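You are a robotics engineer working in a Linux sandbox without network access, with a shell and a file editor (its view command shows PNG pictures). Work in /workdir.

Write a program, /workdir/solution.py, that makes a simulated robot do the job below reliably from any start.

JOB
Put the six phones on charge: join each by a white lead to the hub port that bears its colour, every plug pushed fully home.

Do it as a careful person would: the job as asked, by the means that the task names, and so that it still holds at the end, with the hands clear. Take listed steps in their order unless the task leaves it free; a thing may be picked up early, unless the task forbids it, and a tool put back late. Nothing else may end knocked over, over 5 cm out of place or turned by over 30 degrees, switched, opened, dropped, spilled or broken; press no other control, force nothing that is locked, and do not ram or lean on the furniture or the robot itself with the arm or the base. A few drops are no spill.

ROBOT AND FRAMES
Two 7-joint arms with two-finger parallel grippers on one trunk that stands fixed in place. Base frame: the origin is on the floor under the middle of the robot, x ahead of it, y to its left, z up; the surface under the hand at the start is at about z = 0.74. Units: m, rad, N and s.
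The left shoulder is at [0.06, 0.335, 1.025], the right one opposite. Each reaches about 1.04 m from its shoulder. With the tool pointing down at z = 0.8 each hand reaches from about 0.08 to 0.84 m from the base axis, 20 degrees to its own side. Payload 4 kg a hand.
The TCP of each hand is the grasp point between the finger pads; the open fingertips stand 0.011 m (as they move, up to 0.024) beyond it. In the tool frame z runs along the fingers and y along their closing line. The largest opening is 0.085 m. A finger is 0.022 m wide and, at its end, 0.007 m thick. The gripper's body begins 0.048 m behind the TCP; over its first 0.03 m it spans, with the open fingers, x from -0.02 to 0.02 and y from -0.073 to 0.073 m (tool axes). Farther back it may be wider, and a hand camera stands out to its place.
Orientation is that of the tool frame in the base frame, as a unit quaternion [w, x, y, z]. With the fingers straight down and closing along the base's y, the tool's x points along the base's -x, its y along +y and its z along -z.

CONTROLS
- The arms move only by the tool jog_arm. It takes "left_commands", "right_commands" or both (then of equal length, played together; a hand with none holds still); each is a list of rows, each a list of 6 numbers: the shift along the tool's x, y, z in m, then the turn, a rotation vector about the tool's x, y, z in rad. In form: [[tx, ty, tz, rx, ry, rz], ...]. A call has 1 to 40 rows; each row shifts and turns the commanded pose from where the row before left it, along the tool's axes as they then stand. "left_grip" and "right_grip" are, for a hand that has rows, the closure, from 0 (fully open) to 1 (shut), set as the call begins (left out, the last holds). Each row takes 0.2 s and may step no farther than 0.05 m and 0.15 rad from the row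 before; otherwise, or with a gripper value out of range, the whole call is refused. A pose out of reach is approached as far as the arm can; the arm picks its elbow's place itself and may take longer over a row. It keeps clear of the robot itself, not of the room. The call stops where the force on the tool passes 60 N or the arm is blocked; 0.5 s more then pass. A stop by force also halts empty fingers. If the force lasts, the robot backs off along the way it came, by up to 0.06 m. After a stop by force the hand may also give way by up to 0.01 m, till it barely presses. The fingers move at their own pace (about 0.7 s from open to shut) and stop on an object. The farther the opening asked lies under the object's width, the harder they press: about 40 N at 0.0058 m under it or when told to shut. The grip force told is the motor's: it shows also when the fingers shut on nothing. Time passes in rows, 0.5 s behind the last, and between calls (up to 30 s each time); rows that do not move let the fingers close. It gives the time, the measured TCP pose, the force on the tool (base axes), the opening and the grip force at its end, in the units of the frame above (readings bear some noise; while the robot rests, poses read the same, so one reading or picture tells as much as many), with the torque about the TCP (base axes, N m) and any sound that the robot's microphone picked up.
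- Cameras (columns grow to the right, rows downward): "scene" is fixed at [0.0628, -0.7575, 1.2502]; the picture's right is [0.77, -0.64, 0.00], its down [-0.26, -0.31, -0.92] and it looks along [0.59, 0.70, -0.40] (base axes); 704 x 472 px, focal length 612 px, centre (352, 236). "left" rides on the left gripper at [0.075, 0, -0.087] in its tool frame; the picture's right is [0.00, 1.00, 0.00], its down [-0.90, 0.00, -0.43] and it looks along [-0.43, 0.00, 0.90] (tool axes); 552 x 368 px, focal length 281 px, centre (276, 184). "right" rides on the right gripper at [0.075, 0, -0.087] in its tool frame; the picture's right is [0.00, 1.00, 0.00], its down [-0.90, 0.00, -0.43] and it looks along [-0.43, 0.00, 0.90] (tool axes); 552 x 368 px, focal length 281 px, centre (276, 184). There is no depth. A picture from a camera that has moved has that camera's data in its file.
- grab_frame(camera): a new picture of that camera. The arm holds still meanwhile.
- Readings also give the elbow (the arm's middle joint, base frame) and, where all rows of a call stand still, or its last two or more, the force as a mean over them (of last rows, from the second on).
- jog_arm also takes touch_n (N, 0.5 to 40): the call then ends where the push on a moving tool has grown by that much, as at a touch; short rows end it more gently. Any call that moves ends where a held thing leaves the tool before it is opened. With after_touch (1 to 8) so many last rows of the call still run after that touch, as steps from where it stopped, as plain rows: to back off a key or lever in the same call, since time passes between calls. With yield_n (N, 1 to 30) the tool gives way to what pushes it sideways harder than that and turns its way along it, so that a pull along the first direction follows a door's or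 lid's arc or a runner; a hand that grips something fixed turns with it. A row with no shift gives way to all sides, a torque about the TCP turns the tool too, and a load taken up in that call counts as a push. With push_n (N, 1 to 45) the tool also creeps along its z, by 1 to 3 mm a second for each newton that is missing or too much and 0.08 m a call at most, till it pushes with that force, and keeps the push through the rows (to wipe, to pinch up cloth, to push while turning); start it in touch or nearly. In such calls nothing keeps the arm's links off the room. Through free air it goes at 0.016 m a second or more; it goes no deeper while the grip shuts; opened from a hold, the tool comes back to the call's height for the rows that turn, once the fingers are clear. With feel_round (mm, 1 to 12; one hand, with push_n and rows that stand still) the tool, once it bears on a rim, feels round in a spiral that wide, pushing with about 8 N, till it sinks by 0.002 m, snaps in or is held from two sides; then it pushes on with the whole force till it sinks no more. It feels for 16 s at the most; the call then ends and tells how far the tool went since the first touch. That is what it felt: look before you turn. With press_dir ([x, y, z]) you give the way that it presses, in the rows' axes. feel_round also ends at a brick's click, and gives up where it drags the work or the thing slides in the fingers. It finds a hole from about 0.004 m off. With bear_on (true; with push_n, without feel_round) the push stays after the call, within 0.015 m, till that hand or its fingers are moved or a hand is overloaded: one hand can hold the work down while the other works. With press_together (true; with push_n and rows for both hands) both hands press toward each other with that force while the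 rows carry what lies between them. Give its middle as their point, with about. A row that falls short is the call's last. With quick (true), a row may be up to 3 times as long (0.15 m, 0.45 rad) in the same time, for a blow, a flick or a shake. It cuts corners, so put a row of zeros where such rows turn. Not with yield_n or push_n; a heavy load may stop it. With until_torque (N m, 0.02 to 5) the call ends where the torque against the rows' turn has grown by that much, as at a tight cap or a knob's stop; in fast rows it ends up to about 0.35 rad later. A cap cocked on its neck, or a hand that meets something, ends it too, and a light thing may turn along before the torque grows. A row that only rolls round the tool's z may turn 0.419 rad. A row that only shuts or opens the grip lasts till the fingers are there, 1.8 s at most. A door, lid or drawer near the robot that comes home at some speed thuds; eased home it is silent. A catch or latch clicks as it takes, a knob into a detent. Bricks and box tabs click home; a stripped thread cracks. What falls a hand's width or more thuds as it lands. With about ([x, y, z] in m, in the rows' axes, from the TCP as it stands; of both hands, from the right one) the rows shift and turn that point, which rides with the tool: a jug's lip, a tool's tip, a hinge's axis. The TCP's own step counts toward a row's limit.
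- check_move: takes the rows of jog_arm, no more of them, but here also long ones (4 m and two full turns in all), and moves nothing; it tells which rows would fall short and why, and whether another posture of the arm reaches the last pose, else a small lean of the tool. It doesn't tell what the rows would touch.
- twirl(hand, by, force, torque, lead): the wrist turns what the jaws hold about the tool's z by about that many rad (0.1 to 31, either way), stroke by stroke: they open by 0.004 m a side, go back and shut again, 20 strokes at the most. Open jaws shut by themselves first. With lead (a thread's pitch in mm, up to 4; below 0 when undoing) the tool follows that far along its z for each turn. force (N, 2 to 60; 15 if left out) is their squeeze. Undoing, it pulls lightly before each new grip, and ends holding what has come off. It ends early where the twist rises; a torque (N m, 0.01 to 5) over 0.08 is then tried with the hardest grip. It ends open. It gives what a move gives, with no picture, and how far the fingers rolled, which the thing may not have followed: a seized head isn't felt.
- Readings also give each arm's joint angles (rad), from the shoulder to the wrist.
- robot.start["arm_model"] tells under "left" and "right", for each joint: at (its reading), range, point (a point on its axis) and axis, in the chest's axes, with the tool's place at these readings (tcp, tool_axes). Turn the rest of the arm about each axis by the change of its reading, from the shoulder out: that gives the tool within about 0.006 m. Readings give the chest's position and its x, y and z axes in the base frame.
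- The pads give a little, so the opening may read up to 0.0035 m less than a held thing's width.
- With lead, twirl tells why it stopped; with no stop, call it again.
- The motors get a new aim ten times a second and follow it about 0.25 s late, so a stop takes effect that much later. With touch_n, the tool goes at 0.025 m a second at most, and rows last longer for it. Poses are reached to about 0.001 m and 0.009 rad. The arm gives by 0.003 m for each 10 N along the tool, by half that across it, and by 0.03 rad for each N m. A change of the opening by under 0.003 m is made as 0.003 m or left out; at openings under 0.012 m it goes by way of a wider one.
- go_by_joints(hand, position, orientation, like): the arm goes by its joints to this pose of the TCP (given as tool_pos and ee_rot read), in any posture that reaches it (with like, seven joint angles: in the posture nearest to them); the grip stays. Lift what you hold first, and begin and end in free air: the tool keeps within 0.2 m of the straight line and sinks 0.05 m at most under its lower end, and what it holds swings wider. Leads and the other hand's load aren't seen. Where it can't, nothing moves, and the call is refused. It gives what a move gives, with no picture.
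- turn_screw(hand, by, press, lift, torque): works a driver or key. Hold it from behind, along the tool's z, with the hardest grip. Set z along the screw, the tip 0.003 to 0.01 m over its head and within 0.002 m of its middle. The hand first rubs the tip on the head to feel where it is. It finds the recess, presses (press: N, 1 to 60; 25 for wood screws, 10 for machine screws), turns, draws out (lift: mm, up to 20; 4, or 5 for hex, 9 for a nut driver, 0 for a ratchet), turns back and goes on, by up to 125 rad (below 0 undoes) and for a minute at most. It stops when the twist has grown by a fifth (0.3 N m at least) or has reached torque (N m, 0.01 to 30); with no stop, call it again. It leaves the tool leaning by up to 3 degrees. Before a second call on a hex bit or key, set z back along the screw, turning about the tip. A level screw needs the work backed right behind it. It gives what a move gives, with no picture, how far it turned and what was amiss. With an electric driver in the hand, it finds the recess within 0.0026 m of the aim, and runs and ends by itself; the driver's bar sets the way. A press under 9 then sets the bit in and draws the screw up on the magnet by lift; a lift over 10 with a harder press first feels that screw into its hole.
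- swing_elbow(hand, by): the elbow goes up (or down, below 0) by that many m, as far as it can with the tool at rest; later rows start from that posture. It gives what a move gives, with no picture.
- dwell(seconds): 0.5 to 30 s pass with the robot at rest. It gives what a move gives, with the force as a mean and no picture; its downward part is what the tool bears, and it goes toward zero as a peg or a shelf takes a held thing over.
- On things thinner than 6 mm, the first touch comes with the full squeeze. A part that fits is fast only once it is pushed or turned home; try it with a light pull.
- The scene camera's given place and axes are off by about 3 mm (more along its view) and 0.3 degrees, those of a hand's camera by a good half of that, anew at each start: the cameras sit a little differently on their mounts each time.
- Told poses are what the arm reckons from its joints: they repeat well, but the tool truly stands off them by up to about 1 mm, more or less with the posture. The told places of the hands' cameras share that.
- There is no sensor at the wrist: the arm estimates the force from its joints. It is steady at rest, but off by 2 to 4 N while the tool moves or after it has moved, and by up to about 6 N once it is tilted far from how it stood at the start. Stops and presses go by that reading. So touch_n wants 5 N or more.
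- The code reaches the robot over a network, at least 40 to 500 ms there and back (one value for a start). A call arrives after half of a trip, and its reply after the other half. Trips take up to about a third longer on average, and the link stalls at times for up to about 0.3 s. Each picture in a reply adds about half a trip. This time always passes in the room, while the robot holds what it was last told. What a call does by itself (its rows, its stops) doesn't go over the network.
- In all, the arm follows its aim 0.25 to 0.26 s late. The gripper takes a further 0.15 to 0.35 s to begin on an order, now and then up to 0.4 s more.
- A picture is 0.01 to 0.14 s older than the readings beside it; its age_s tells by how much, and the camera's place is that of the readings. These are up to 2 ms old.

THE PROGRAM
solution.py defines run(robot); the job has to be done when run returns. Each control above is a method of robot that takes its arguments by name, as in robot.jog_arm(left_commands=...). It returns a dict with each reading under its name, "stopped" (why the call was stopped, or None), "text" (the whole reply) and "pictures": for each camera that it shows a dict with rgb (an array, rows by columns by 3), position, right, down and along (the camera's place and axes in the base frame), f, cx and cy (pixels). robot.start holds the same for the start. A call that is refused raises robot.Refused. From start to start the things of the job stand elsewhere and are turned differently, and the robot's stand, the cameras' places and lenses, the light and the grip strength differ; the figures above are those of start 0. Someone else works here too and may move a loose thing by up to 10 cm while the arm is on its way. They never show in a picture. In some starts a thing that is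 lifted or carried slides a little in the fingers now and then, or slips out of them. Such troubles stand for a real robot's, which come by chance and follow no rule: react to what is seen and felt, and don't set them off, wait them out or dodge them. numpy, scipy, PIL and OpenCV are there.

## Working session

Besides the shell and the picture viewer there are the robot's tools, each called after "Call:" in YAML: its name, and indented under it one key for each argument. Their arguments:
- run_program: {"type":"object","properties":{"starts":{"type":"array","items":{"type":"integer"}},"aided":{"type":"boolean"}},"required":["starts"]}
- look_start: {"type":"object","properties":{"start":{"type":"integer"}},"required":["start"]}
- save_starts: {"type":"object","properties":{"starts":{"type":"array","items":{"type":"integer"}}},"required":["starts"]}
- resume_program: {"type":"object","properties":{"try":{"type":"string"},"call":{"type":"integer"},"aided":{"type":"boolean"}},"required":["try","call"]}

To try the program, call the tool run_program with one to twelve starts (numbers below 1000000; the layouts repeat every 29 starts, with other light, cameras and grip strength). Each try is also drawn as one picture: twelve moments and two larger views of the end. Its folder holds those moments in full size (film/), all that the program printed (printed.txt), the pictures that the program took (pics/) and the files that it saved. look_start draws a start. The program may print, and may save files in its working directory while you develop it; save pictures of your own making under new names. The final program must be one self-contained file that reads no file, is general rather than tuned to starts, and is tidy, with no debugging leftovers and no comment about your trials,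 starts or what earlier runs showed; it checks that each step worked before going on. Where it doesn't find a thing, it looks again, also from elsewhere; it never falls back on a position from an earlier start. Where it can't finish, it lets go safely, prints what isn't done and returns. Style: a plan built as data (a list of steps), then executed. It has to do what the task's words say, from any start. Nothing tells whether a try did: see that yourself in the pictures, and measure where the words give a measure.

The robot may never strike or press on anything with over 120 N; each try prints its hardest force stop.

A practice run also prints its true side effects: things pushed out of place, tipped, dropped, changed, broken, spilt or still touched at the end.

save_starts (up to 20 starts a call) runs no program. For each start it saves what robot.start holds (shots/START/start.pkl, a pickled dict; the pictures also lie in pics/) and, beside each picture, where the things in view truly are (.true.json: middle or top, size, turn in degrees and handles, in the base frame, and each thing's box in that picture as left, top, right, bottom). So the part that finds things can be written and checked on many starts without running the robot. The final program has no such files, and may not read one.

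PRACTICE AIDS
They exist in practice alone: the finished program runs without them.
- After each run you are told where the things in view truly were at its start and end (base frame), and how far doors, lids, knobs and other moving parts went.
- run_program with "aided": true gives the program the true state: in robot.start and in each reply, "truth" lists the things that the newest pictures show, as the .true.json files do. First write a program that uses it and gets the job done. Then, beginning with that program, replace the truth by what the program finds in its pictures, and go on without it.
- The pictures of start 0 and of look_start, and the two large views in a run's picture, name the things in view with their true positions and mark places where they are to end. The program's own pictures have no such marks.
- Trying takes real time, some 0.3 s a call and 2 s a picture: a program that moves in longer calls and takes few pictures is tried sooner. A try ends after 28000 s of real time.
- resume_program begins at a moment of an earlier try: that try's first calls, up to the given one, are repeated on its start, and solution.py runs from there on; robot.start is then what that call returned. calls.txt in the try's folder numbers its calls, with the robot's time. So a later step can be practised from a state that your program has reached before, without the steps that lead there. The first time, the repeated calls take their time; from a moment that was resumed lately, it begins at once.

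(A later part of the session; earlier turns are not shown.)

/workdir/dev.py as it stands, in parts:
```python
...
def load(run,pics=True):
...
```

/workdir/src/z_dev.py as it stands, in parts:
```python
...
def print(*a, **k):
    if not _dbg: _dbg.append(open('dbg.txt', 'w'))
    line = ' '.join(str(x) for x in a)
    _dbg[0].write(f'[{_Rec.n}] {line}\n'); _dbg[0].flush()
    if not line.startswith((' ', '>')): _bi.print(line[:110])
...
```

```bash
cd /workdir && ls runs/033_start121 && grep -n -B22 -A14 "STOPPED" runs/033_start121/dbg.txt | cut -c1-260; cat t43.py; cat t46.py; cat t58.py
```

```text
calls.txt
dbg.txt
film
film.png
log.pkl
pics
printed.txt
solution.py
state.pkl
46-[157]     push [ 0.2 -0.4 -4.4] [-0.  1. 12.]
47-[158]     push [ 0.3 -0.4 -7. ] [ 1.  2. 16.]
48-[159]    heard snap jog_arm 314.8
49-[159]     push [ 0.4 -0.3 -9.1] [ 0.  1. 21.]
50-[165] > port 2: turn to it 325.9
51-[165] > port 2: pick a lead up 325.9
52-[174]   plugs left (0.2, 0.26) l[0.049 0.315] 9 0.94 0.02 c0.54; l[0.218 0.099] 11 0.94 0.12 c3.65; s[0.056 0.274] 9 0.92 0.00 c3.14; s[0.228 0.058] 9 0.89 0.08 c4.57;
53-[181]    pinch left large 0 -1.1
54-[184] > port 2: take its other plug 361.2
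55-[202]    hang right [-9.  3.  1.] ypr [ 8. -0. -0.]
56-[202]     far 0.86 
57-[204]     near 0.85 
58-[206]     near 0.86 
59-[208]     held 0.65  moved [0.3 0.1 0.1] grip [-0.3 -0.1 -3.9] lean 35
60-[208] > port 2: hold both plugs tip first 411.8
61-[216]    OFF left [-0.51  0.02 -0.51 -0.02 -0.01  0.01  0.01]
62-[234]    hang left [14.  4.  5.] ypr [-12.   1.  -2.]
63-[234]     far 0.79 
64-[236]     near 0.8 
65-[238]     near 0.74 
66-[240]     held 0.63  moved [0.3 0.1 0.2] grip [-0.4 -0.1 -4.2] lean 35
67-[240] > port 2: plug it into the phone 490.2
68:[253]    STOPPED go_by_joints stopped (right hand): the force on the tool passed its limit at 74 N (the readings are from after the stop); the commanded pose is now the measured on
69-[253] port 2: plug it into the phone: the right arm did not get where it was sent: stopped (right hand): the force on the tool passed its limit at 74 N (the readings are from after the stop); the commanded pose is now the measured one
70-[253] > port 2: plug it into the phone 520.2
71-[261]     held 0.64  moved [-0.2 -0.1 -0.1] grip [-0.2 -0.  -3.7] lean 35
72-[264]     held 0.71  moved [ 0.5 -0.2  0.2] grip [-0.4  0.1 -4.2] lean 35
73-[264]    hole [-0.7  0.2  0.1]
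74-[266]    touch [ 0.4 -0.2  1.5] [ 0.5 -0.5  1.9] True
75-[269]     held 0.66  moved [-0.2  0.1 -0.1] grip [-0.3  0.1 -4. ] lean 35
76-[269]    aim [ 0.8 -0.2  0. ] 0.35
77-[275]     push [ 0.6  0.3 -0.7] [-1. -0.  2.]
78-[276]     push [ 0.1  0.3 -1.4] [-1. -1.  6.]
79-[277]     push [ 0.6  0.3 -2.7] [-1. -2. 10.]
80-[278]    heard snap jog_arm 549.5
81-[278]     push [ 0.7  0.2 -6.2] [-1. -1. 10.]
82-[279]     push [ 0.9  0.3 -6.5] [-2. -2. 16.]
from dev import *
run,a,b=sys.argv[1],int(sys.argv[2]),int(sys.argv[3])
L=load('runs/'+run,False);st={}
for i,(n,k,r) in enumerate(L):
    if not isinstance(r,str): st.update(r)
    if a<=i<=b:
        print(i,n,{x:(np.round(y,3).tolist() if isinstance(y,list) and 'commands' not in x else y if 'commands' not in x else len(y)) for x,y in k.items() if x!='orientation'})
        if isinstance(r,str): print('   ',r);continue
        for h in('left','right'): print('    ',h[0],np.array(st[h+'_tool_pos']),np.array(st[h+'_joint angles']).round(2),st[h+'_width'],np.round(st[h+'_ft_force']))
        if 'text' in sys.argv: print(r['text'][:900])
from dev import *
def pics(run,idx):
    f=open('runs/'+run+'/log.pkl','rb');st={};out={};m={};i=0
    while i<=max(idx):
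        n,k,r=pickle.load(f)
        if not isinstance(r,str):
            st.update(r)
            if n=='grab_frame':
                h=k['camera']
                if i in idx or (h not in m and st[h+'_width']>.084):
                    p=r['pictures'][h];p['rgb']=cv2.imdecode(p['rgb'],1);T=toolpose(st,h)
                    if h not in m: m[h]=find_mount(p,T)
                    out[i]=View(p,T.point(m[h]))
        i+=1
    return [out[i] for i in idx]
def overlooks(run):
    import re
    return [int(re.match(r'\[(\d+)\]',l)[1]) for l in open('runs/'+run+'/dbg.txt') if ' plugs right (0.2' in l]
if __name__=='__main__':
    ims=[pics('026_start29',[895])[0].rgb]
    for s in (13,41,15,18,34):
        r=f'026_start{s}';ims.append(pics(r,overlooks(r)[:1])[0].rgb)
    mont(ims,3,scale=.8)
from mock import *
from t46 import pics
import dev
def job_at(run,call):
    L=load('runs/'+run,False);st={}
    for n,k,r in L[:call+1]:
        if not isinstance(r,str): st.update(r)
    r=Mock(0);r.start={k:v for k,v in st.items() if k!='pictures'};r.st=dict(r.start)
    r.arm={h:Arm(st['arm_model'][h],np.array(st['chest position'])) for h in('left','right')}
    job=Job(r);K=dict(large=LARGE,small=SMALL);f=open(f'runs/{run}/state.pkl','rb')
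    while f.peek(1):
        n,x=pickle.load(f)
        if n<=call: d=x
    job.hub=Pose(*d['hub']);job.table=job.hub.shifted(-HUB_HEIGHT*Z);job.tried=d['tried']
    job.links=[Link(c,{K[k]:d['holes'][c,k] for k in K},{K[k] for k in K if (c,k) in d['plugged']}) for c in sorted(HUES,key=lambda c:-d['holes'][c,'large'][1])]
    job.map_obstacles()
    for h,(m,p) in zip(job.rig.hands,d['hands']): h.mount,h.plug,h.held_width=m,p and Pose(*p),h.opening
    job.turn_to(next((l for l in job.links if len(l.plugged)<2),job.links[-1]))
    return job
if __name__=='__main__':
    j=job_at('029_start29',891);v=pics('029_start29',[887])[0];R=j.rig.right
    P=lying_plugs(v,j.table.shifted(vec(.22,-.1,0)),.1,.1,j.not_leads)
    for p in P:
        print(p.kind.name,j.table.local(p.pos),j.best_tilt(R,p),[w[:2].round(2).tolist() for w in j.ways_out(R,p)])
    p=[p for p in P if p.kind is SMALL][0]
    for dx in (-.08,-.04,-.02,0,.02,.04,.08):
        print(dx,[round(j.best_tilt(R,replace(p,pos=p.pos+vec(dx,dy,0)))[0],1) for dy in (-.08,-.04,-.02,0,.02,.04,.08)])
```

View /workdir/runs/033_start121/film.png

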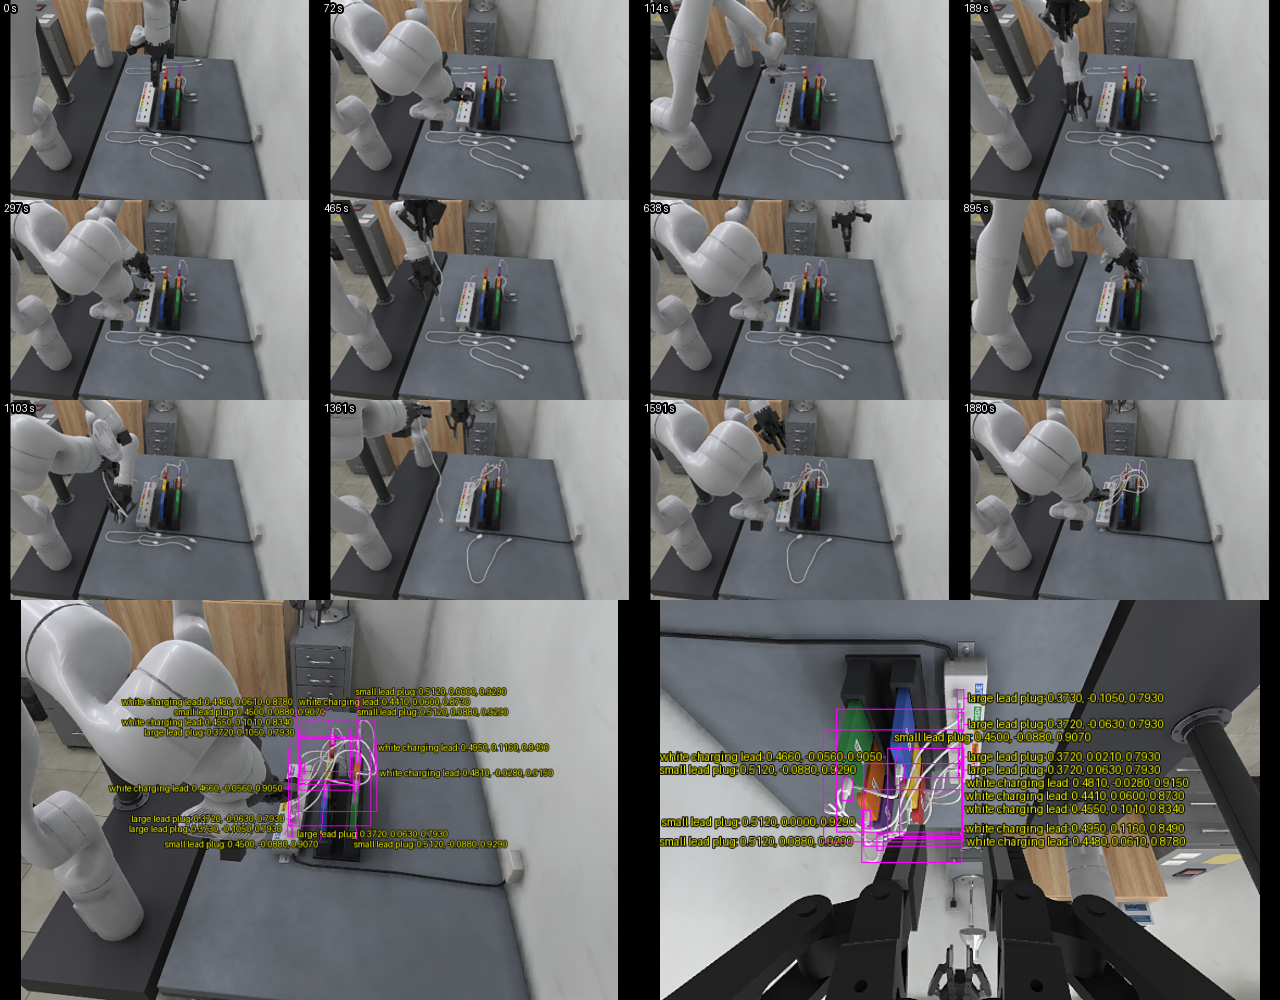

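```bash
cd /workdir && export OMP_NUM_THREADS=1 OPENBLAS_NUM_THREADS=1 && python3 t43.py 033_start121 240 258 | cut -c1-220; python3 t43.py 033_start121 253 253 text | tail -20
```

```text
240 grab_frame {'camera': 'left'}
     l [ 0.2879 -0.152   0.8354] [ 1.31  0.69  0.61  2.01 -1.53  0.8  -0.94] 0.0159 [-1.  2.  2.]
     r [ 0.2988 -0.1896  1.2355] [ 0.49 -0.04  0.05  1.29 -0.09  1.92 -1.34] 0.0123 [-0. -1. -0.]
241 go_by_joints {'hand': 'left', 'position': [0.28, -0.128, 0.932], 'like': [1.079, 0.449, 0.413, 1.995, -1.23, 0.844, -1.251]}
     l [ 0.28   -0.1276  0.9323] [ 1.05  0.44  0.38  1.99 -1.22  0.83 -1.26] 0.0159 [ 0.  2. -0.]
     r [ 0.2988 -0.1895  1.2355] [ 0.49 -0.04  0.05  1.29 -0.09  1.92 -1.34] 0.0123 [-0. -0.  0.]
242 go_by_joints {'hand': 'left', 'position': [0.281, -0.077, 1.017], 'like': [0.849, 0.206, 0.212, 1.983, -0.928, 0.887, -1.56]}
     l [ 0.2814 -0.0759  1.018 ] [ 0.83  0.21  0.19  1.98 -0.92  0.89 -1.57] 0.0159 [0. 3. 0.]
     r [ 0.2987 -0.1895  1.2356] [ 0.49 -0.04  0.05  1.29 -0.09  1.92 -1.34] 0.0123 [-0. -1.  0.]
243 go_by_joints {'hand': 'left', 'position': [0.288, -0.007, 1.08], 'like': [0.619, -0.038, 0.01, 1.971, -0.626, 0.93, -1.869]}
     l [ 0.2885 -0.0072  1.0809] [ 0.67 -0.04  0.06  1.97 -0.62  0.93 -1.88] 0.0159 [ 1. -1. -2.]
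     r [ 0.2988 -0.1895  1.2355] [ 0.49 -0.04  0.05  1.29 -0.09  1.92 -1.34] 0.0123 [ 0. -0.  0.]
244 go_by_joints {'hand': 'right', 'position': [0.301, -0.256, 1.148], 'like': [-0.035, -0.047, 0.032, 1.639, -0.295, 1.743, -1.123]}
     l [ 0.2883 -0.0072  1.0806] [ 0.67 -0.04  0.06  1.97 -0.62  0.93 -1.87] 0.0159 [ 1.  1. -0.]
     r [ 0.301  -0.2565  1.1482] [ 0.02 -0.05  0.09  1.64 -0.29  1.74 -1.12] 0.0123 [0. 1. 2.]
245 go_by_joints {'hand': 'right', 'position': [0.288, -0.297, 1.08], 'like': [-0.557, -0.058, 0.012, 1.99, -0.503, 1.571, -0.907]}
     l [ 0.2883 -0.0072  1.0806] [ 0.67 -0.04  0.06  1.97 -0.62  0.93 -1.87] 0.0159 [-1.  0. -1.]
     r [ 0.2881 -0.2972  1.0805] [-0.41 -0.06  0.15  2.   -0.5   1.56 -0.92] 0.0123 [-0.  1.  2.]
246 go_by_joints {'hand': 'right', 'position': [0.348, -0.25, 1.124], 'like': [-0.612, -0.205, -0.295, 1.892, -0.549, 1.396, -1.54]}
     l [ 0.2884 -0.0072  1.0806] [ 0.67 -0.04  0.06  1.97 -0.62  0.93 -1.87] 0.0159 [ 0.  0. -1.]
     r [ 0.3477 -0.2503  1.124 ] [-0.58 -0.21 -0.27  1.89 -0.55  1.39 -1.55] 0.0123 [ 0. -2. -1.]
247 go_by_joints {'hand': 'right', 'position': [0.392, -0.157, 1.163], 'like': [-0.815, -0.345, -0.742, 1.788, -0.599, 1.231, -2.162]}
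     l [ 0.2883 -0.0071  1.0806] [ 0.67 -0.04  0.06  1.97 -0.62  0.93 -1.87] 0.0159 [-0.  2.  0.]
     r [ 0.3918 -0.1576  1.1632] [-0.8  -0.34 -0.73  1.79 -0.59  1.22 -2.17] 0.0123 [ 1. -0. -0.]
248 go_by_joints {'hand': 'right', 'position': [0.413, -0.027, 1.16], 'like': [-1.019, -0.485, -1.188, 1.685, -0.65, 1.065, -2.784]}
     l [ 0.2884 -0.0072  1.0806] [ 0.67 -0.04  0.06  1.97 -0.62  0.93 -1.87] 0.0159 [-0.  1. -1.]
     r [ 0.413  -0.0272  1.1608] [-1.02 -0.49 -1.19  1.68 -0.65  1.07 -2.78] 0.0123 [ 2. -1.  1.]
249 go_by_joints {'hand': 'left', 'position': [0.413, 0.329, 1.08], 'like': [-0.517, 0.025, 0.01, 1.909, -0.643, 1.277, -1.355]}
     l [0.4132 0.3285 1.0809] [-0.5   0.03  0.02  1.9  -0.64  1.28 -1.36] 0.0159 [ 1.  0. -1.]
     r [ 0.4129 -0.0272  1.1607] [-1.02 -0.49 -1.19  1.68 -0.65  1.07 -2.78] 0.0123 [ 2. -0.  1.]
250 go_by_joints {'hand': 'right', 'position': [0.421, 0.037, 1.158], 'like': [-0.917, -0.503, -1.226, 1.846, -0.909, 0.723, -2.61]}
     l [0.4132 0.3284 1.081 ] [-0.5   0.03  0.03  1.9  -0.64  1.28 -1.36] 0.0159 [ 1. -0. -1.]
     r [0.4215 0.037  1.1578] [-0.92 -0.52 -1.22  1.85 -0.92  0.73 -2.6 ] 0.0123 [ 1. -2.  1.]
251 go_by_joints {'hand': 'right', 'position': [0.426, 0.048, 1.156], 'like': [-0.813, -0.519, -1.266, 2.009, -1.165, 0.378, -2.439]}
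     l [0.4131 0.3284 1.081 ] [-0.5   0.03  0.03  1.9  -0.64  1.28 -1.36] 0.0159 [ 0.  1. -1.]
     r [0.4262 0.0481 1.1557] [-0.82 -0.52 -1.27  2.01 -1.16  0.38 -2.44] 0.0123 [2. 0. 1.]
252 go_by_joints {'hand': 'right', 'position': [0.427, 0.002, 1.14], 'like': [-0.709, -0.535, -1.305, 2.171, -1.42, 0.033, -2.269]}
     l [0.4136 0.3272 1.0815] [-0.5   0.03  0.03  1.9  -0.64  1.28 -1.36] 0.0159 [ 1. -2. -0.]
     r [ 0.428  -0.0011  1.1396] [-0.72 -0.56 -1.31  2.17 -1.33  0.04 -2.37] 0.0123 [ 5. -6. -0.]
253 go_by_joints {'hand': 'right', 'position': [0.439, -0.015, 1.201], 'like': [-0.303, -0.216, -1.2, 2.184, -1.284, -0.481, -2.377]}
     l [0.4143 0.3307 1.0771] [-0.5   0.03  0.03  1.91 -0.63  1.26 -1.37] 0.0159 [4. 0. 1.]
     r [0.4074 0.0341 1.1981] [-0.34 -0.3  -1.21  2.14 -1.26 -0.25 -2.35] 0.0123 [ 3.  6. -2.]
254 go_by_joints {'hand': 'right', 'position': [0.43, 0.042, 1.24], 'like': [-0.079, -0.122, -1.09, 2.032, -1.475, -0.487, -2.138]}
     l [0.4137 0.3299 1.0764] [-0.49  0.03  0.02  1.91 -0.63  1.27 -1.37] 0.0159 [1. 1. 0.]
     r [0.4298 0.0425 1.24  ] [-0.06 -0.12 -1.08  2.03 -1.47 -0.5  -2.14] 0.0123 [ 1. -2.  0.]
255 go_by_joints {'hand': 'right', 'position': [0.449, 0.048, 1.214], 'like': [0.186, 0.052, -0.975, 1.918, -1.692, -0.723, -1.925]}
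     l [0.4136 0.3299 1.0765] [-0.49  0.03  0.02  1.91 -0.63  1.27 -1.37] 0.0159 [0. 1. 0.]
     r [0.4483 0.0484 1.2138] [ 0.12  0.06 -1.04  1.92 -1.69 -0.73 -1.92] 0.0123 [ 3. -0.  2.]
256 go_by_joints {'hand': 'right', 'position': [0.437, 0.061, 1.139], 'like': [0.45, 0.225, -0.859, 1.805, -1.91, -0.96, -1.712]}
     l [0.4137 0.33   1.0765] [-0.49  0.03  0.02  1.91 -0.63  1.27 -1.37] 0.0159 [0. 0. 0.]
     r [0.4365 0.0613 1.1394] [ 0.47  0.22 -0.84  1.8  -1.92 -0.95 -1.71] 0.0123 [ 3.  0. -0.]
257 go_by_joints {'hand': 'right', 'position': [0.467, 0.089, 1.08], 'like': [0.81, 0.455, -0.408, 1.379, -2.343, -1.185, -1.412]}
     l [0.4137 0.3299 1.0764] [-0.49  0.03  0.02  1.91 -0.63  1.27 -1.37] 0.0159 [ 0.  0. -0.]
     r [0.4667 0.0886 1.0804] [ 0.8   0.46 -0.42  1.38 -2.34 -1.19 -1.41] 0.0123 [ 2. -0.  1.]
258 go_by_joints {'hand': 'left', 'position': [0.413, 0.329, 1.08], 'like': [-0.517, 0.025, 0.01, 1.909, -0.643, 1.277, -1.355]}
     l [0.4127 0.329  1.0808] [-0.5   0.03  0.03  1.9  -0.64  1.28 -1.36] 0.0159 [ 0.  1. -1.]
     r [0.4666 0.0885 1.0806] [ 0.8   0.46 -0.42  1.38 -2.34 -1.19 -1.41] 0.0123 [ 2. -0.  1.]
left_tool_pos: [0.4143, 0.3307, 1.0771]
left_ee_rot: [0.255, 0.472, 0.831, -0.146]
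left_ft_force: [3.5, 0.4, 1.0]
left_moment: [0.09, 0.35, -0.1]
left_width: 0.0159
left_grasp_force: 30.5
left_joint angles: [-0.499, 0.028, 0.026, 1.911, -0.634, 1.265, -1.368]
left_elbow: [0.0679, 0.3398, 1.4451]
right_tool_pos: [0.4074, 0.0341, 1.1981]
right_ee_rot: [0.571, -0.166, 0.786, 0.171]
right_ft_force: [2.7, 6.5, -2.3]
right_moment: [-0.02, -0.08, -0.47]
right_width: 0.0123
right_grasp_force: 31.1
right_joint angles: [-0.344, -0.295, -1.206, 2.145, -1.257, -0.251, -2.351]
right_elbow: [-0.0629, -0.296, 1.426]
chest position: [0.0009, -0.0009, 1.0249]
chest axes: [[1.0, 0.0001, -0.001], [-0.0001, 1.0, 0.001], [0.001, -0.001, 1.0]]
stops so far: 1, the hardest at 74 N
stopped (right hand): the force on the tool passed its limit at 74 N (the readings are from after the stop); the commanded
```

```bash
cd /workdir && for r in runs/033_*; do echo "== $r"; grep -v "^\[[0-9]*\] \(>\|  \)" $r/dbg.txt | cut -c1-140; grep -c "heard snap" $r/dbg.txt; grep "heard" $r/dbg.txt | grep -v snap; grep -c "OFF" $r/dbg.txt;  grep "REFUSED\|STUCK\|again\|unseen\|bend\|drag" $r/dbg.txt | cut -c1-150; done
```

```text
== runs/033_start116
[903] All six phones are on charge.
[903] 1670.9
12
0
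[40]    again 0.51
[627]    again 0.53
[732]    drag right small [0.04 0.02 0.  ] 0.5
[812]    again 0.55
== runs/033_start117
[172] port 2: pick a lead up: the fingers could not get round the plug
[364] port 3: pick a lead up: the fingers could not get round the plug
[670] port 5: pick a lead up: the plug is not where it was
[691] port 5: pick a lead up: the fingers could not get round the plug
[707] port 5: pick a lead up: the plug is not where it was
[939] port 6: pick a lead up: the fingers could not get round the plug
[965] port 6: pick a lead up: the fingers could not get round the plug
[991] port 6: pick a lead up: the fingers could not get round the plug
[1163] All six phones are on charge.
[1163] 2187.1
12
[533]    heard thud go_by_joints 996.8
1
[340]    drag left large [ 0.04 -0.03  0.  ] 4.4
[725]    drag right small [ 0.07 -0.04  0.  ] 1.2
[923]    drag left large [0.04 0.02 0.  ] 0.7
[949]    drag left large [0.05 0.   0.  ] 0.8
[975]    drag left large [0.05 0.   0.  ] 0.8
[1001]    drag left large [ 0.03 -0.04  0.  ] 0.9
[1073]    again 0.48
== runs/033_start118
[927] All six phones are on charge.
[927] 1725.0
12
0
== runs/033_start119
[819] port 6: hold both plugs tip first: the hands are in each other's way
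[943] All six phones are on charge.
[943] 1813.4
12
1
== runs/033_start120
[918] All six phones are on charge.
[918] 2029.7
12
0
[528]    again 0.59
== runs/033_start121
[253] port 2: plug it into the phone: the right arm did not get where it was sent: stopped (right hand): the force on the tool passed its li
[966] All six phones are on charge.
[966] 1880.0
12
3
[341]    drag left large [0.03 0.04 0.  ] -1.1
== runs/033_start122
[949] All six phones are on charge.
[949] 2112.4
12
0
[76]    again 0.43
[348]    drag left large [0.04 0.02 0.  ] 1.1
[416]    again 0.44
== runs/033_start123
[230] port 2: plug it into the phone: the hands are in each other's way
[230] port 2: plug it into the phone: the hands are in each other's way
[230] port 2: plug it into the phone: the hands are in each other's way
[230] port 2: plug it into the phone: the hands are in each other's way
[230] port 2: lay it out if it is held amiss: the hands are in each other's way
[230] port 2: plug it into the phone: the hands are in each other's way
[230] port 2: plug it into the phone: the hands are in each other's way
[230] port 2: plug it into the phone: the hands are in each other's way
[230] port 2: plug it into the phone: the hands are in each other's way
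[230] port 2: lay it out if it is held amiss: the hands are in each other's way
[230] port 2: plug it into the phone: the hands are in each other's way
[230] port 2: plug it into the phone: the hands are in each other's way
2
0
[72]    again 0.45
== runs/033_start124
[943] All six phones are on charge.
[943] 1849.9
12
0
[68]    again 0.55
== runs/033_start125
[929] All six phones are on charge.
[929] 1998.2
12
1
== runs/033_start126
[723] port 5: hold both plugs tip first: the plug slipped out of the right hand
[967] All six phones are on charge.
[967] 1827.6
12
[723]    heard thud go_by_joints 1395.8
0
[72]    again 0.39
[230]    again 0.49
[728]    REFUSED go_by_joints it found no way there; nothing moved
== runs/033_start127
[896] All six phones are on charge.
[896] 1664.5
12
1
```

```bash
cd /workdir && export OMP_NUM_THREADS=1 OPENBLAS_NUM_THREADS=1 && ls -la --time-style=full-iso runs/033_start123 runs/033_start122 runs/033_start124 | cut -c24-; tail -28 runs/033_start123/dbg.txt | cut -c1-200; for s in 25 58 63; do for r in runs/*_start$s; do echo "== $r"; ls $r; tail -4 $r/dbg.txt | cut -c1-160; done; done; python3 t43.py 033_start123 214 230 | cut -c1-200
```

```text
ent     4096 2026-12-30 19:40:39.723998230 +0000 .
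ent     4096 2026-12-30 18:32:20.671871492 +0000 ..
ent    22130 1970-01-01 00:00:00.000000000 +0000 calls.txt
ent    13064 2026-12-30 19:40:02.142210637 +0000 dbg.txt
ent     4096 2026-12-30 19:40:39.455998221 +0000 film
ent  1466636 1970-01-01 00:00:00.000000000 +0000 film.png
ent 37502227 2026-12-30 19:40:02.142210637 +0000 log.pkl
ent    12288 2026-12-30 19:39:50.601975867 +0000 pics
ent       37 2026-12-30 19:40:02.142210637 +0000 printed.txt
ent   110294 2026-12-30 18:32:20.535974198 +0000 solution.py
ent    55009 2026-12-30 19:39:52.108934179 +0000 state.pkl



ent     4096 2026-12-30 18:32:03.667870966 +0000 .
ent     4096 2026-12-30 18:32:20.671871492 +0000 ..
ent    16384 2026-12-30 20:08:26.031580280 +0000 .link
ent     4732 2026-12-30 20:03:53.484041323 +0000 dbg.txt
ent 13940808 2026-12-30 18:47:59.519900520 +0000 log.pkl
ent     4096 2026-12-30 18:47:59.507194939 +0000 pics
ent      808 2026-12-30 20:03:53.488041323 +0000 printed.txt
ent   110294 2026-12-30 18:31:40.706563724 +0000 solution.py
ent    32516 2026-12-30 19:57:43.372029880 +0000 state.pkl



ent     4096 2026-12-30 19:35:19.731988336 +0000 .
ent     4096 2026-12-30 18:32:20.671871492 +0000 ..
ent    21826 1970-01-01 00:00:00.000000000 +0000 calls.txt
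ent    13594 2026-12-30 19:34:41.186883143 +0000 dbg.txt
ent     4096 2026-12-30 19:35:19.623988332 +0000 film
ent  1482520 1970-01-01 00:00:00.000000000 +0000 film.png
ent 44633520 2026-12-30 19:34:41.186883143 +0000 log.pkl
ent    12288 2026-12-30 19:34:24.244592371 +0000 pics
ent       37 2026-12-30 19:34:41.186883143 +0000 printed.txt
ent   110294 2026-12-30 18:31:41.075579736 +0000 solution.py
ent    53698 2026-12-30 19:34:26.551986692 +0000 state.pkl
[223]     far 0.7 
[226]     near 0.75 
[228]     near 0.69 
[230]     held 0.67  moved [-0.1  0.  -0. ] grip [-0.1 -0.  -3.4] lean 35
[230] > port 2: plug it into the phone 493.7
[230] port 2: plug it into the phone: the hands are in each other's way
[230] > port 2: plug it into the phone 493.7
[230] port 2: plug it into the phone: the hands are in each other's way
[230] > port 2: plug it into the phone 493.7
[230] port 2: plug it into the phone: the hands are in each other's way
[230] > port 2: plug it into the phone 493.7
[230] port 2: plug it into the phone: the hands are in each other's way
[230] > port 2: lay it out if it is held amiss 493.7
[230] port 2: lay it out if it is held amiss: the hands are in each other's way
[230] > port 2: plug it into the phone 493.7
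[230] port 2: plug it into the phone: the hands are in each other's way
[230] > port 2: plug it into the phone 493.7
[230] port 2: plug it into the phone: the hands are in each other's way
[230] > port 2: plug it into the phone 493.7
[230] port 2: plug it into the phone: the hands are in each other's way
[230] > port 2: plug it into the phone 493.7
[230] port 2: plug it into the phone: the hands are in each other's way
[230] > port 2: lay it out if it is held amiss 493.7
[230] port 2: lay it out if it is held amiss: the hands are in each other's way
[230] > port 2: plug it into the phone 493.7
[230] port 2: plug it into the phone: the hands are in each other's way
[230] > port 2: plug it into the phone 493.7
[230] port 2: plug it into the phone: the hands are in each other's way
== runs/029_start25
dbg.txt
log.pkl
pics
printed.txt
solution.py
state.pkl
[421] > port 3: plug it into the phone 978.3
[421] port 3: plug it into the phone: the hands are in each other's way
[421] > port 3: plug it into the phone 978.3
[421] port 3: plug it into the phone: the hands are in each other's way
== runs/031_start58
dbg.txt
log.pkl
pics
printed.txt
solution.py
state.pkl
[1800] > port 2: plug it into the phone 4486.0
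[1800] port 2: plug it into the phone: the hands are in each other's way
[1800] > port 2: lay it out if it is held amiss 4486.0
[1800] port 2: lay it out if it is held amiss: the hands are in each other's way
== runs/031_start63
dbg.txt
log.pkl
pics
printed.txt
solution.py
state.pkl
[615] > port 2: lay it out if it is held amiss 1713.8
[615] port 2: lay it out if it is held amiss: the hands are in each other's way
[615] > port 2: plug it into the phone 1713.8
[615] port 2: plug it into the phone: the hands are in each other's way
214 dwell {'seconds': 1}
     l [0.4226 0.0257 0.9234] [ 1.02  0.48  0.8   1.91 -0.96  0.99 -1.27] 0.0401 [-1.  2. -1.]
     r [ 0.4377 -0.0747  1.2358] [ 0.52  0.41 -0.04  0.72 -0.08  2.   -1.74] 0.0123 [ 0. -1.  0.]
215 grab_frame {'camera': 'left'}
     l [0.4226 0.0257 0.9234] [ 1.02  0.48  0.8   1.91 -0.96  0.99 -1.27] 0.0401 [-1.  2. -1.]
     r [ 0.4377 -0.0747  1.2358] [ 0.52  0.41 -0.04  0.72 -0.08  2.   -1.74] 0.0123 [ 0. -1.  0.]
216 go_by_joints {'hand': 'right', 'position': [0.416, -0.074, 1.227], 'like': [0.431, 0.339, -0.279, 0.876, 0.051, 1.9, 0.463]}
     l [0.4226 0.0257 0.9234] [ 1.02  0.48  0.8   1.91 -0.96  0.99 -1.27] 0.0401 [-0.  2. -1.]
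     r [ 0.4156 -0.0746  1.2266] [ 0.42  0.34 -0.3   0.87  0.06  1.9   0.46] 0.0123 [ 0. -2. -1.]
217 go_by_joints {'hand': 'right', 'position': [0.39, -0.07, 1.219], 'like': [0.345, 0.267, -0.52, 1.028, 0.179, 1.804, 2.66]}
     l [0.4225 0.0256 0.9234] [ 1.02  0.48  0.8   1.91 -0.96  0.99 -1.27] 0.0401 [-1.  2. -1.]
     r [ 0.39   -0.0708  1.2191] [ 0.32  0.27 -0.57  1.03  0.19  1.8   2.65] 0.0123 [ 0. -2.  0.]
218 go_by_joints {'hand': 'left', 'position': [0.385, 0.014, 0.924], 'like': [1.649, 0.521, 1.334, 2.147, -1.155, 0.79, -1.797]}
     l [0.3843 0.0137 0.9239] [ 1.63  0.5   1.3   2.15 -1.14  0.76 -1.81] 0.0401 [-2.  4. -2.]
     r [ 0.3901 -0.0708  1.2192] [ 0.32  0.27 -0.57  1.03  0.19  1.8   2.65] 0.0123 [ 0. -2.  0.]
219 dwell {'seconds': 4}
     l [0.3845 0.0137 0.9238] [ 1.63  0.5   1.3   2.15 -1.14  0.76 -1.81] 0.0401 [-2.  4. -3.]
     r [ 0.3901 -0.0707  1.2192] [ 0.32  0.27 -0.57  1.03  0.19  1.8   2.65] 0.0123 [ 0. -2.  0.]
220 grab_frame {'camera': 'left'}
     l [0.3845 0.0137 0.9238] [ 1.63  0.5   1.3   2.15 -1.14  0.76 -1.81] 0.0401 [-2.  4. -3.]
     r [ 0.3901 -0.0707  1.2192] [ 0.32  0.27 -0.57  1.03  0.19  1.8   2.65] 0.0123 [ 0. -2.  0.]
221 go_by_joints {'hand': 'left', 'position': [0.422, 0.026, 0.924], 'like': [1.041, 0.497, 0.845, 1.91, -0.979, 1.014, -1.253]}
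     l [0.4219 0.0258 0.9235] [ 1.02  0.49  0.8   1.9  -0.96  1.   -1.28] 0.0401 [-3.  2.  0.]
     r [ 0.3901 -0.0707  1.2192] [ 0.32  0.27 -0.57  1.03  0.19  1.8   2.65] 0.0123 [ 0. -1.  0.]
222 dwell {'seconds': 1}
     l [0.4219 0.0257 0.9237] [ 1.02  0.49  0.8   1.91 -0.96  1.   -1.28] 0.0401 [-3.  2.  0.]
     r [ 0.3901 -0.0707  1.2192] [ 0.32  0.27 -0.57  1.03  0.19  1.8   2.65] 0.0123 [ 0. -1.  0.]
223 grab_frame {'camera': 'left'}
     l [0.4219 0.0257 0.9237] [ 1.02  0.49  0.8   1.91 -0.96  1.   -1.28] 0.0401 [-3.  2.  0.]
     r [ 0.3901 -0.0707  1.2192] [ 0.32  0.27 -0.57  1.03  0.19  1.8   2.65] 0.0123 [ 0. -1.  0.]
224 go_by_joints {'hand': 'left', 'position': [0.404, 0.004, 0.889], 'like': [1.188, 0.495, 0.873, 2.186, -1.437, 0.743, -0.734]}
     l [0.4037 0.0044 0.8887] [ 1.15  0.48  0.82  2.18 -1.42  0.71 -0.74] 0.0401 [-1.  4. -0.]
     r [ 0.3902 -0.0707  1.2191] [ 0.32  0.27 -0.57  1.03  0.19  1.8   2.65] 0.0123 [-0. -1.  0.]
225 go_by_joints {'hand': 'left', 'position': [0.385, -0.017, 0.855], 'like': [1.221, 0.604, 0.754, 2.425, -2.24, 0.788, 0.079]}
     l [ 0.3852 -0.017   0.855 ] [ 1.22  0.6   0.75  2.42 -2.24  0.78  0.08] 0.0401 [-3.  6. -1.]
     r [ 0.3905 -0.0705  1.2188] [ 0.32  0.27 -0.57  1.03  0.19  1.8   2.65] 0.0123 [ 0. -0.  0.]
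226 grab_frame {'camera': 'left'}
     l [ 0.3852 -0.017   0.855 ] [ 1.22  0.6   0.75  2.42 -2.24  0.78  0.08] 0.0401 [-3.  6. -1.]
     r [ 0.3905 -0.0705  1.2188] [ 0.32  0.27 -0.57  1.03  0.19  1.8   2.65] 0.0123 [ 0. -0.  0.]
227 jog_arm {'left_commands': 4}
     l [ 0.4002 -0.0389  0.8255] [ 1.19  0.72  0.71  2.35 -2.26  0.83  0.08] 0.0401 [-4.  3. -0.]
     r [ 0.3905 -0.0705  1.2189] [ 0.32  0.27 -0.57  1.03  0.19  1.8   2.65] 0.0123 [ 0. -1. -0.]
228 grab_frame {'camera': 'left'}
     l [ 0.4002 -0.0389  0.8255] [ 1.19  0.72  0.71  2.35 -2.26  0.83  0.08] 0.0401 [-4.  3. -0.]
     r [ 0.3905 -0.0705  1.2189] [ 0.32  0.27 -0.57  1.03  0.19  1.8   2.65] 0.0123 [ 0. -1. -0.]
229 jog_arm {'left_commands': 1, 'left_grip': 1.0}
     l [ 0.4001 -0.0391  0.8255] [ 1.2   0.72  0.71  2.35 -2.26  0.83  0.08] 0.016 [-4.  2. -0.]
     r [ 0.3904 -0.0705  1.2189] [ 0.32  0.27 -0.57  1.03  0.19  1.8   2.65] 0.0123 [ 0. -1. -0.]
230 grab_frame {'camera': 'left'}
     l [ 0.4001 -0.0391  0.8255] [ 1.2   0.72  0.71  2.35 -2.26  0.83  0.08] 0.016 [-4.  2. -0.]
     r [ 0.3904 -0.0705  1.2189] [ 0.32  0.27 -0.57  1.03  0.19  1.8   2.65] 0.0123 [ 0. -1. -0.]
```

```bash
cd /workdir && export OMP_NUM_THREADS=1 OPENBLAS_NUM_THREADS=1 && grep -n "^\[\(19[0-9]\|2[012][0-9]\)\]" runs/033_start123/dbg.txt | cut -c1-160 | head -20; for x in "029_start25 421" "031_start58 1800" "031_start63 615"; do set -- $x; echo "== $x"; grep -B14 -m1 "^\[$2\] >" runs/$1/dbg.txt | cut -c1-140;  python3 t43.py $1 $2 $2 | cut -c1-200; done; python3 - <<'EOF'
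import pickle
d=pickle.load(open('/workdir/shots/0/start.pkl','rb'));print(d['arm_model']['right']['range'])
EOF
```

```text
57:[191]     near 0.84 
58:[193]     near 0.8 
59:[195]     held 0.56  moved [ 0.2 -0.   0.1] grip [-0.8  0.  -3.6] lean 35
60:[195] > port 2: hold both plugs tip first 393.2
61:[215]    hang left [-18.  -7.  17.] ypr [ 71.   3. -27.]
62:[215]     far 0.75 
63:[215]    presenting anew 71 -25 [-0.018 -0.007  0.017]
64:[223]    hang left [-9. -5. -3.] ypr [ -3.   2. -27.]
65:[223]     far 0.7 
66:[226]     near 0.75 
67:[228]     near 0.69 
== 029_start25 421
[381]     held 0.73 err [-0.  -0.6  0.2] yaw 2 tilt 27/27 moved [0.4 0.1 0.2] grip [-0.1 -0.1 -4.3] lean 35
[381] > port 3: hold both plugs tip first 838.8
[384] port 3: hold both plugs tip first: the hands are in each other's way
[384] > port 3: hold both plugs tip first 849.1
[384] port 3: hold both plugs tip first: the hands are in each other's way
[384] > port 3: hold both plugs tip first 849.1
[406]    hang left [-17. -12.   3.] ypr [ 75.   4. -16.]
[406]     far 0.79 err [-0.3  1.5  0.9] yaw -0 tilt 17/18
[406]    presenting anew 75 25 [-0.017 -0.012  0.003]
[415]    hang left [-1. -5. -4.] ypr [ 20.   5. -17.]
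[415]     far 0.76 err [-0.7 -0.6 -1.1] yaw -4 tilt 17/18
[417]     near 0.76 err [ 0.4 -0.8 -1.5] yaw -3 tilt 17/18
[419]     near 0.64 err [ 0.2 -0.9 -1.5] yaw -3 tilt 17/18
[421]     held 0.66 err [ 0.6 -1.7 -1.4] yaw -3 tilt 17/18 moved [-0.1  0.1 -0.1] grip [-0.4 -0.1 -4. ] lean 37
[421] > port 3: plug it into the phone 978.3
421 grab_frame {'camera': 'left'}
     l [ 0.2592 -0.0842  0.822 ] [ 1.23  0.57 -0.12  2.35 -0.85 -0.5  -2.28] 0.0164 [-1. -0. -1.]
     r [ 0.2612 -0.1103  1.2302] [ 2.23 -0.25  1.01  1.36  0.26  1.83  2.7 ] 0.0123 [-1.  0.  1.]
== 031_start58 1800
[1755]     far 0.87 err [-0.   0.7 -1. ] yaw 0 tilt 16/16
[1757]     near 0.85 err [ 0.   0.1 -0.3] yaw 0 tilt 16/16
[1759]     near 0.69 err [ 0.8 -1.5 -0.3] yaw 0 tilt 16/16
[1761]     held 0.6 err [ 1.  -1.5  0.3] yaw 0 tilt 16/16 moved [ 0.1 -0.   0.1] grip [-1.9  0.  -3.8] lean 35
[1761] > port 2: hold both plugs tip first 4395.2
[1772]    taut [-0.001 -0.024  0.051] [3.5 2.5 0.3]
[1785]    hang left [-12. -31. -15.] ypr [96. 13. 21.]
[1785]     far 0.78 err [0.  0.4 1.2] yaw -0 tilt 25/24
[1785]    presenting anew 96 10 [-0.012 -0.031 -0.015]
[1793]    hang left [ 4. -7. -2.] ypr [11. 11. 18.]
[1793]     far 0.84 err [-0.3 -0.7 -0.6] yaw 3 tilt 21/23
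[1795]     near 0.83 err [-0.1 -1.  -0.6] yaw 2 tilt 22/23
[1797]     near 0.73 err [-0.3 -1.3 -0.6] yaw 2 tilt 22/23
[1800]     held 0.65 err [-0.  -1.5 -0.4] yaw 2 tilt 22/24 moved [ 0.1 -0.2  0. ] grip [-0.   0.2 -3.6] lean 42
[1800] > port 2: plug it into the phone 4486.0
1800 grab_frame {'camera': 'left'}
     l [ 0.4354 -0.0853  0.8295] [ 0.67  0.79  0.25  1.68  2.05 -0.92  1.59] 0.0161 [-1.  0.  3.]
     r [ 0.4175 -0.0927  1.2522] [ 0.57  0.3  -0.08  0.84  0.07  1.94  2.59] 0.0125 [1. 2. 3.]
== 031_start63 615
[570]     near 0.84 err [-1.   1.8 -0.4] yaw 6 tilt 43/43
[572]     held 0.69 err [-0.7  1.3 -0.8] yaw 5 tilt 43/43 moved [ 0.2 -0.1  0.1] grip [ 1.4  0.1 -4.7] lean 35
[572] > port 2: hold both plugs tip first 1582.2
[592]    hang left [-14. -10.  14.] ypr [ 62.  -5. -21.]
[592]     far 0.78 err [0. 1. 1.] yaw 3 tilt 22/23
[592]    presenting anew 62 -25 [-0.014 -0.01   0.014]
[600]    hang left [-14. -15.   0.] ypr [ 16.  -7. -20.]
[600]     far 0.78 err [0.2 1.8 0.7] yaw 2 tilt 21/22
[600]    presenting anew 16 -25 [-0.014 -0.015  0.   ]
[609]    hang left [ 4. -4. -1.] ypr [-30.  -5. -22.]
[609]     far 0.79 err [ 0.4 -0.6 -0.1] yaw -2 tilt 23/23
[611]     near 0.82 err [0.8 0.6 0.4] yaw 2 tilt 23/23
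[613]     near 0.7 err [1.  1.7 0.3] yaw 2 tilt 23/23
[615]     held 0.63 err [1.2 1.8 0.4] yaw 2 tilt 23/23 moved [0.2 0.1 0.1] grip [-1.4 -0.1 -4.8] lean 35
[615] > port 2: plug it into the phone 1713.8
615 grab_frame {'camera': 'left'}
     l [ 0.2699 -0.0711  0.8273] [-1.97 -0.79 -2.36  2.38 -1.9   1.22  0.17] 0.016 [-1.  1.  2.]
     r [ 0.2511 -0.0963  1.2235] [ 0.86 -0.04 -0.09  1.33  0.07  1.79  2.24] 0.0124 [-0.  0. -0.]
[[-3.05433, 3.05433], [-2.19911, 2.19911], [-3.05433, 3.05433], [0.03491, 2.53073], [-3.05433, 3.05433], [-2.04204, 2.04204], [-3.05433, 3.05433]]
```

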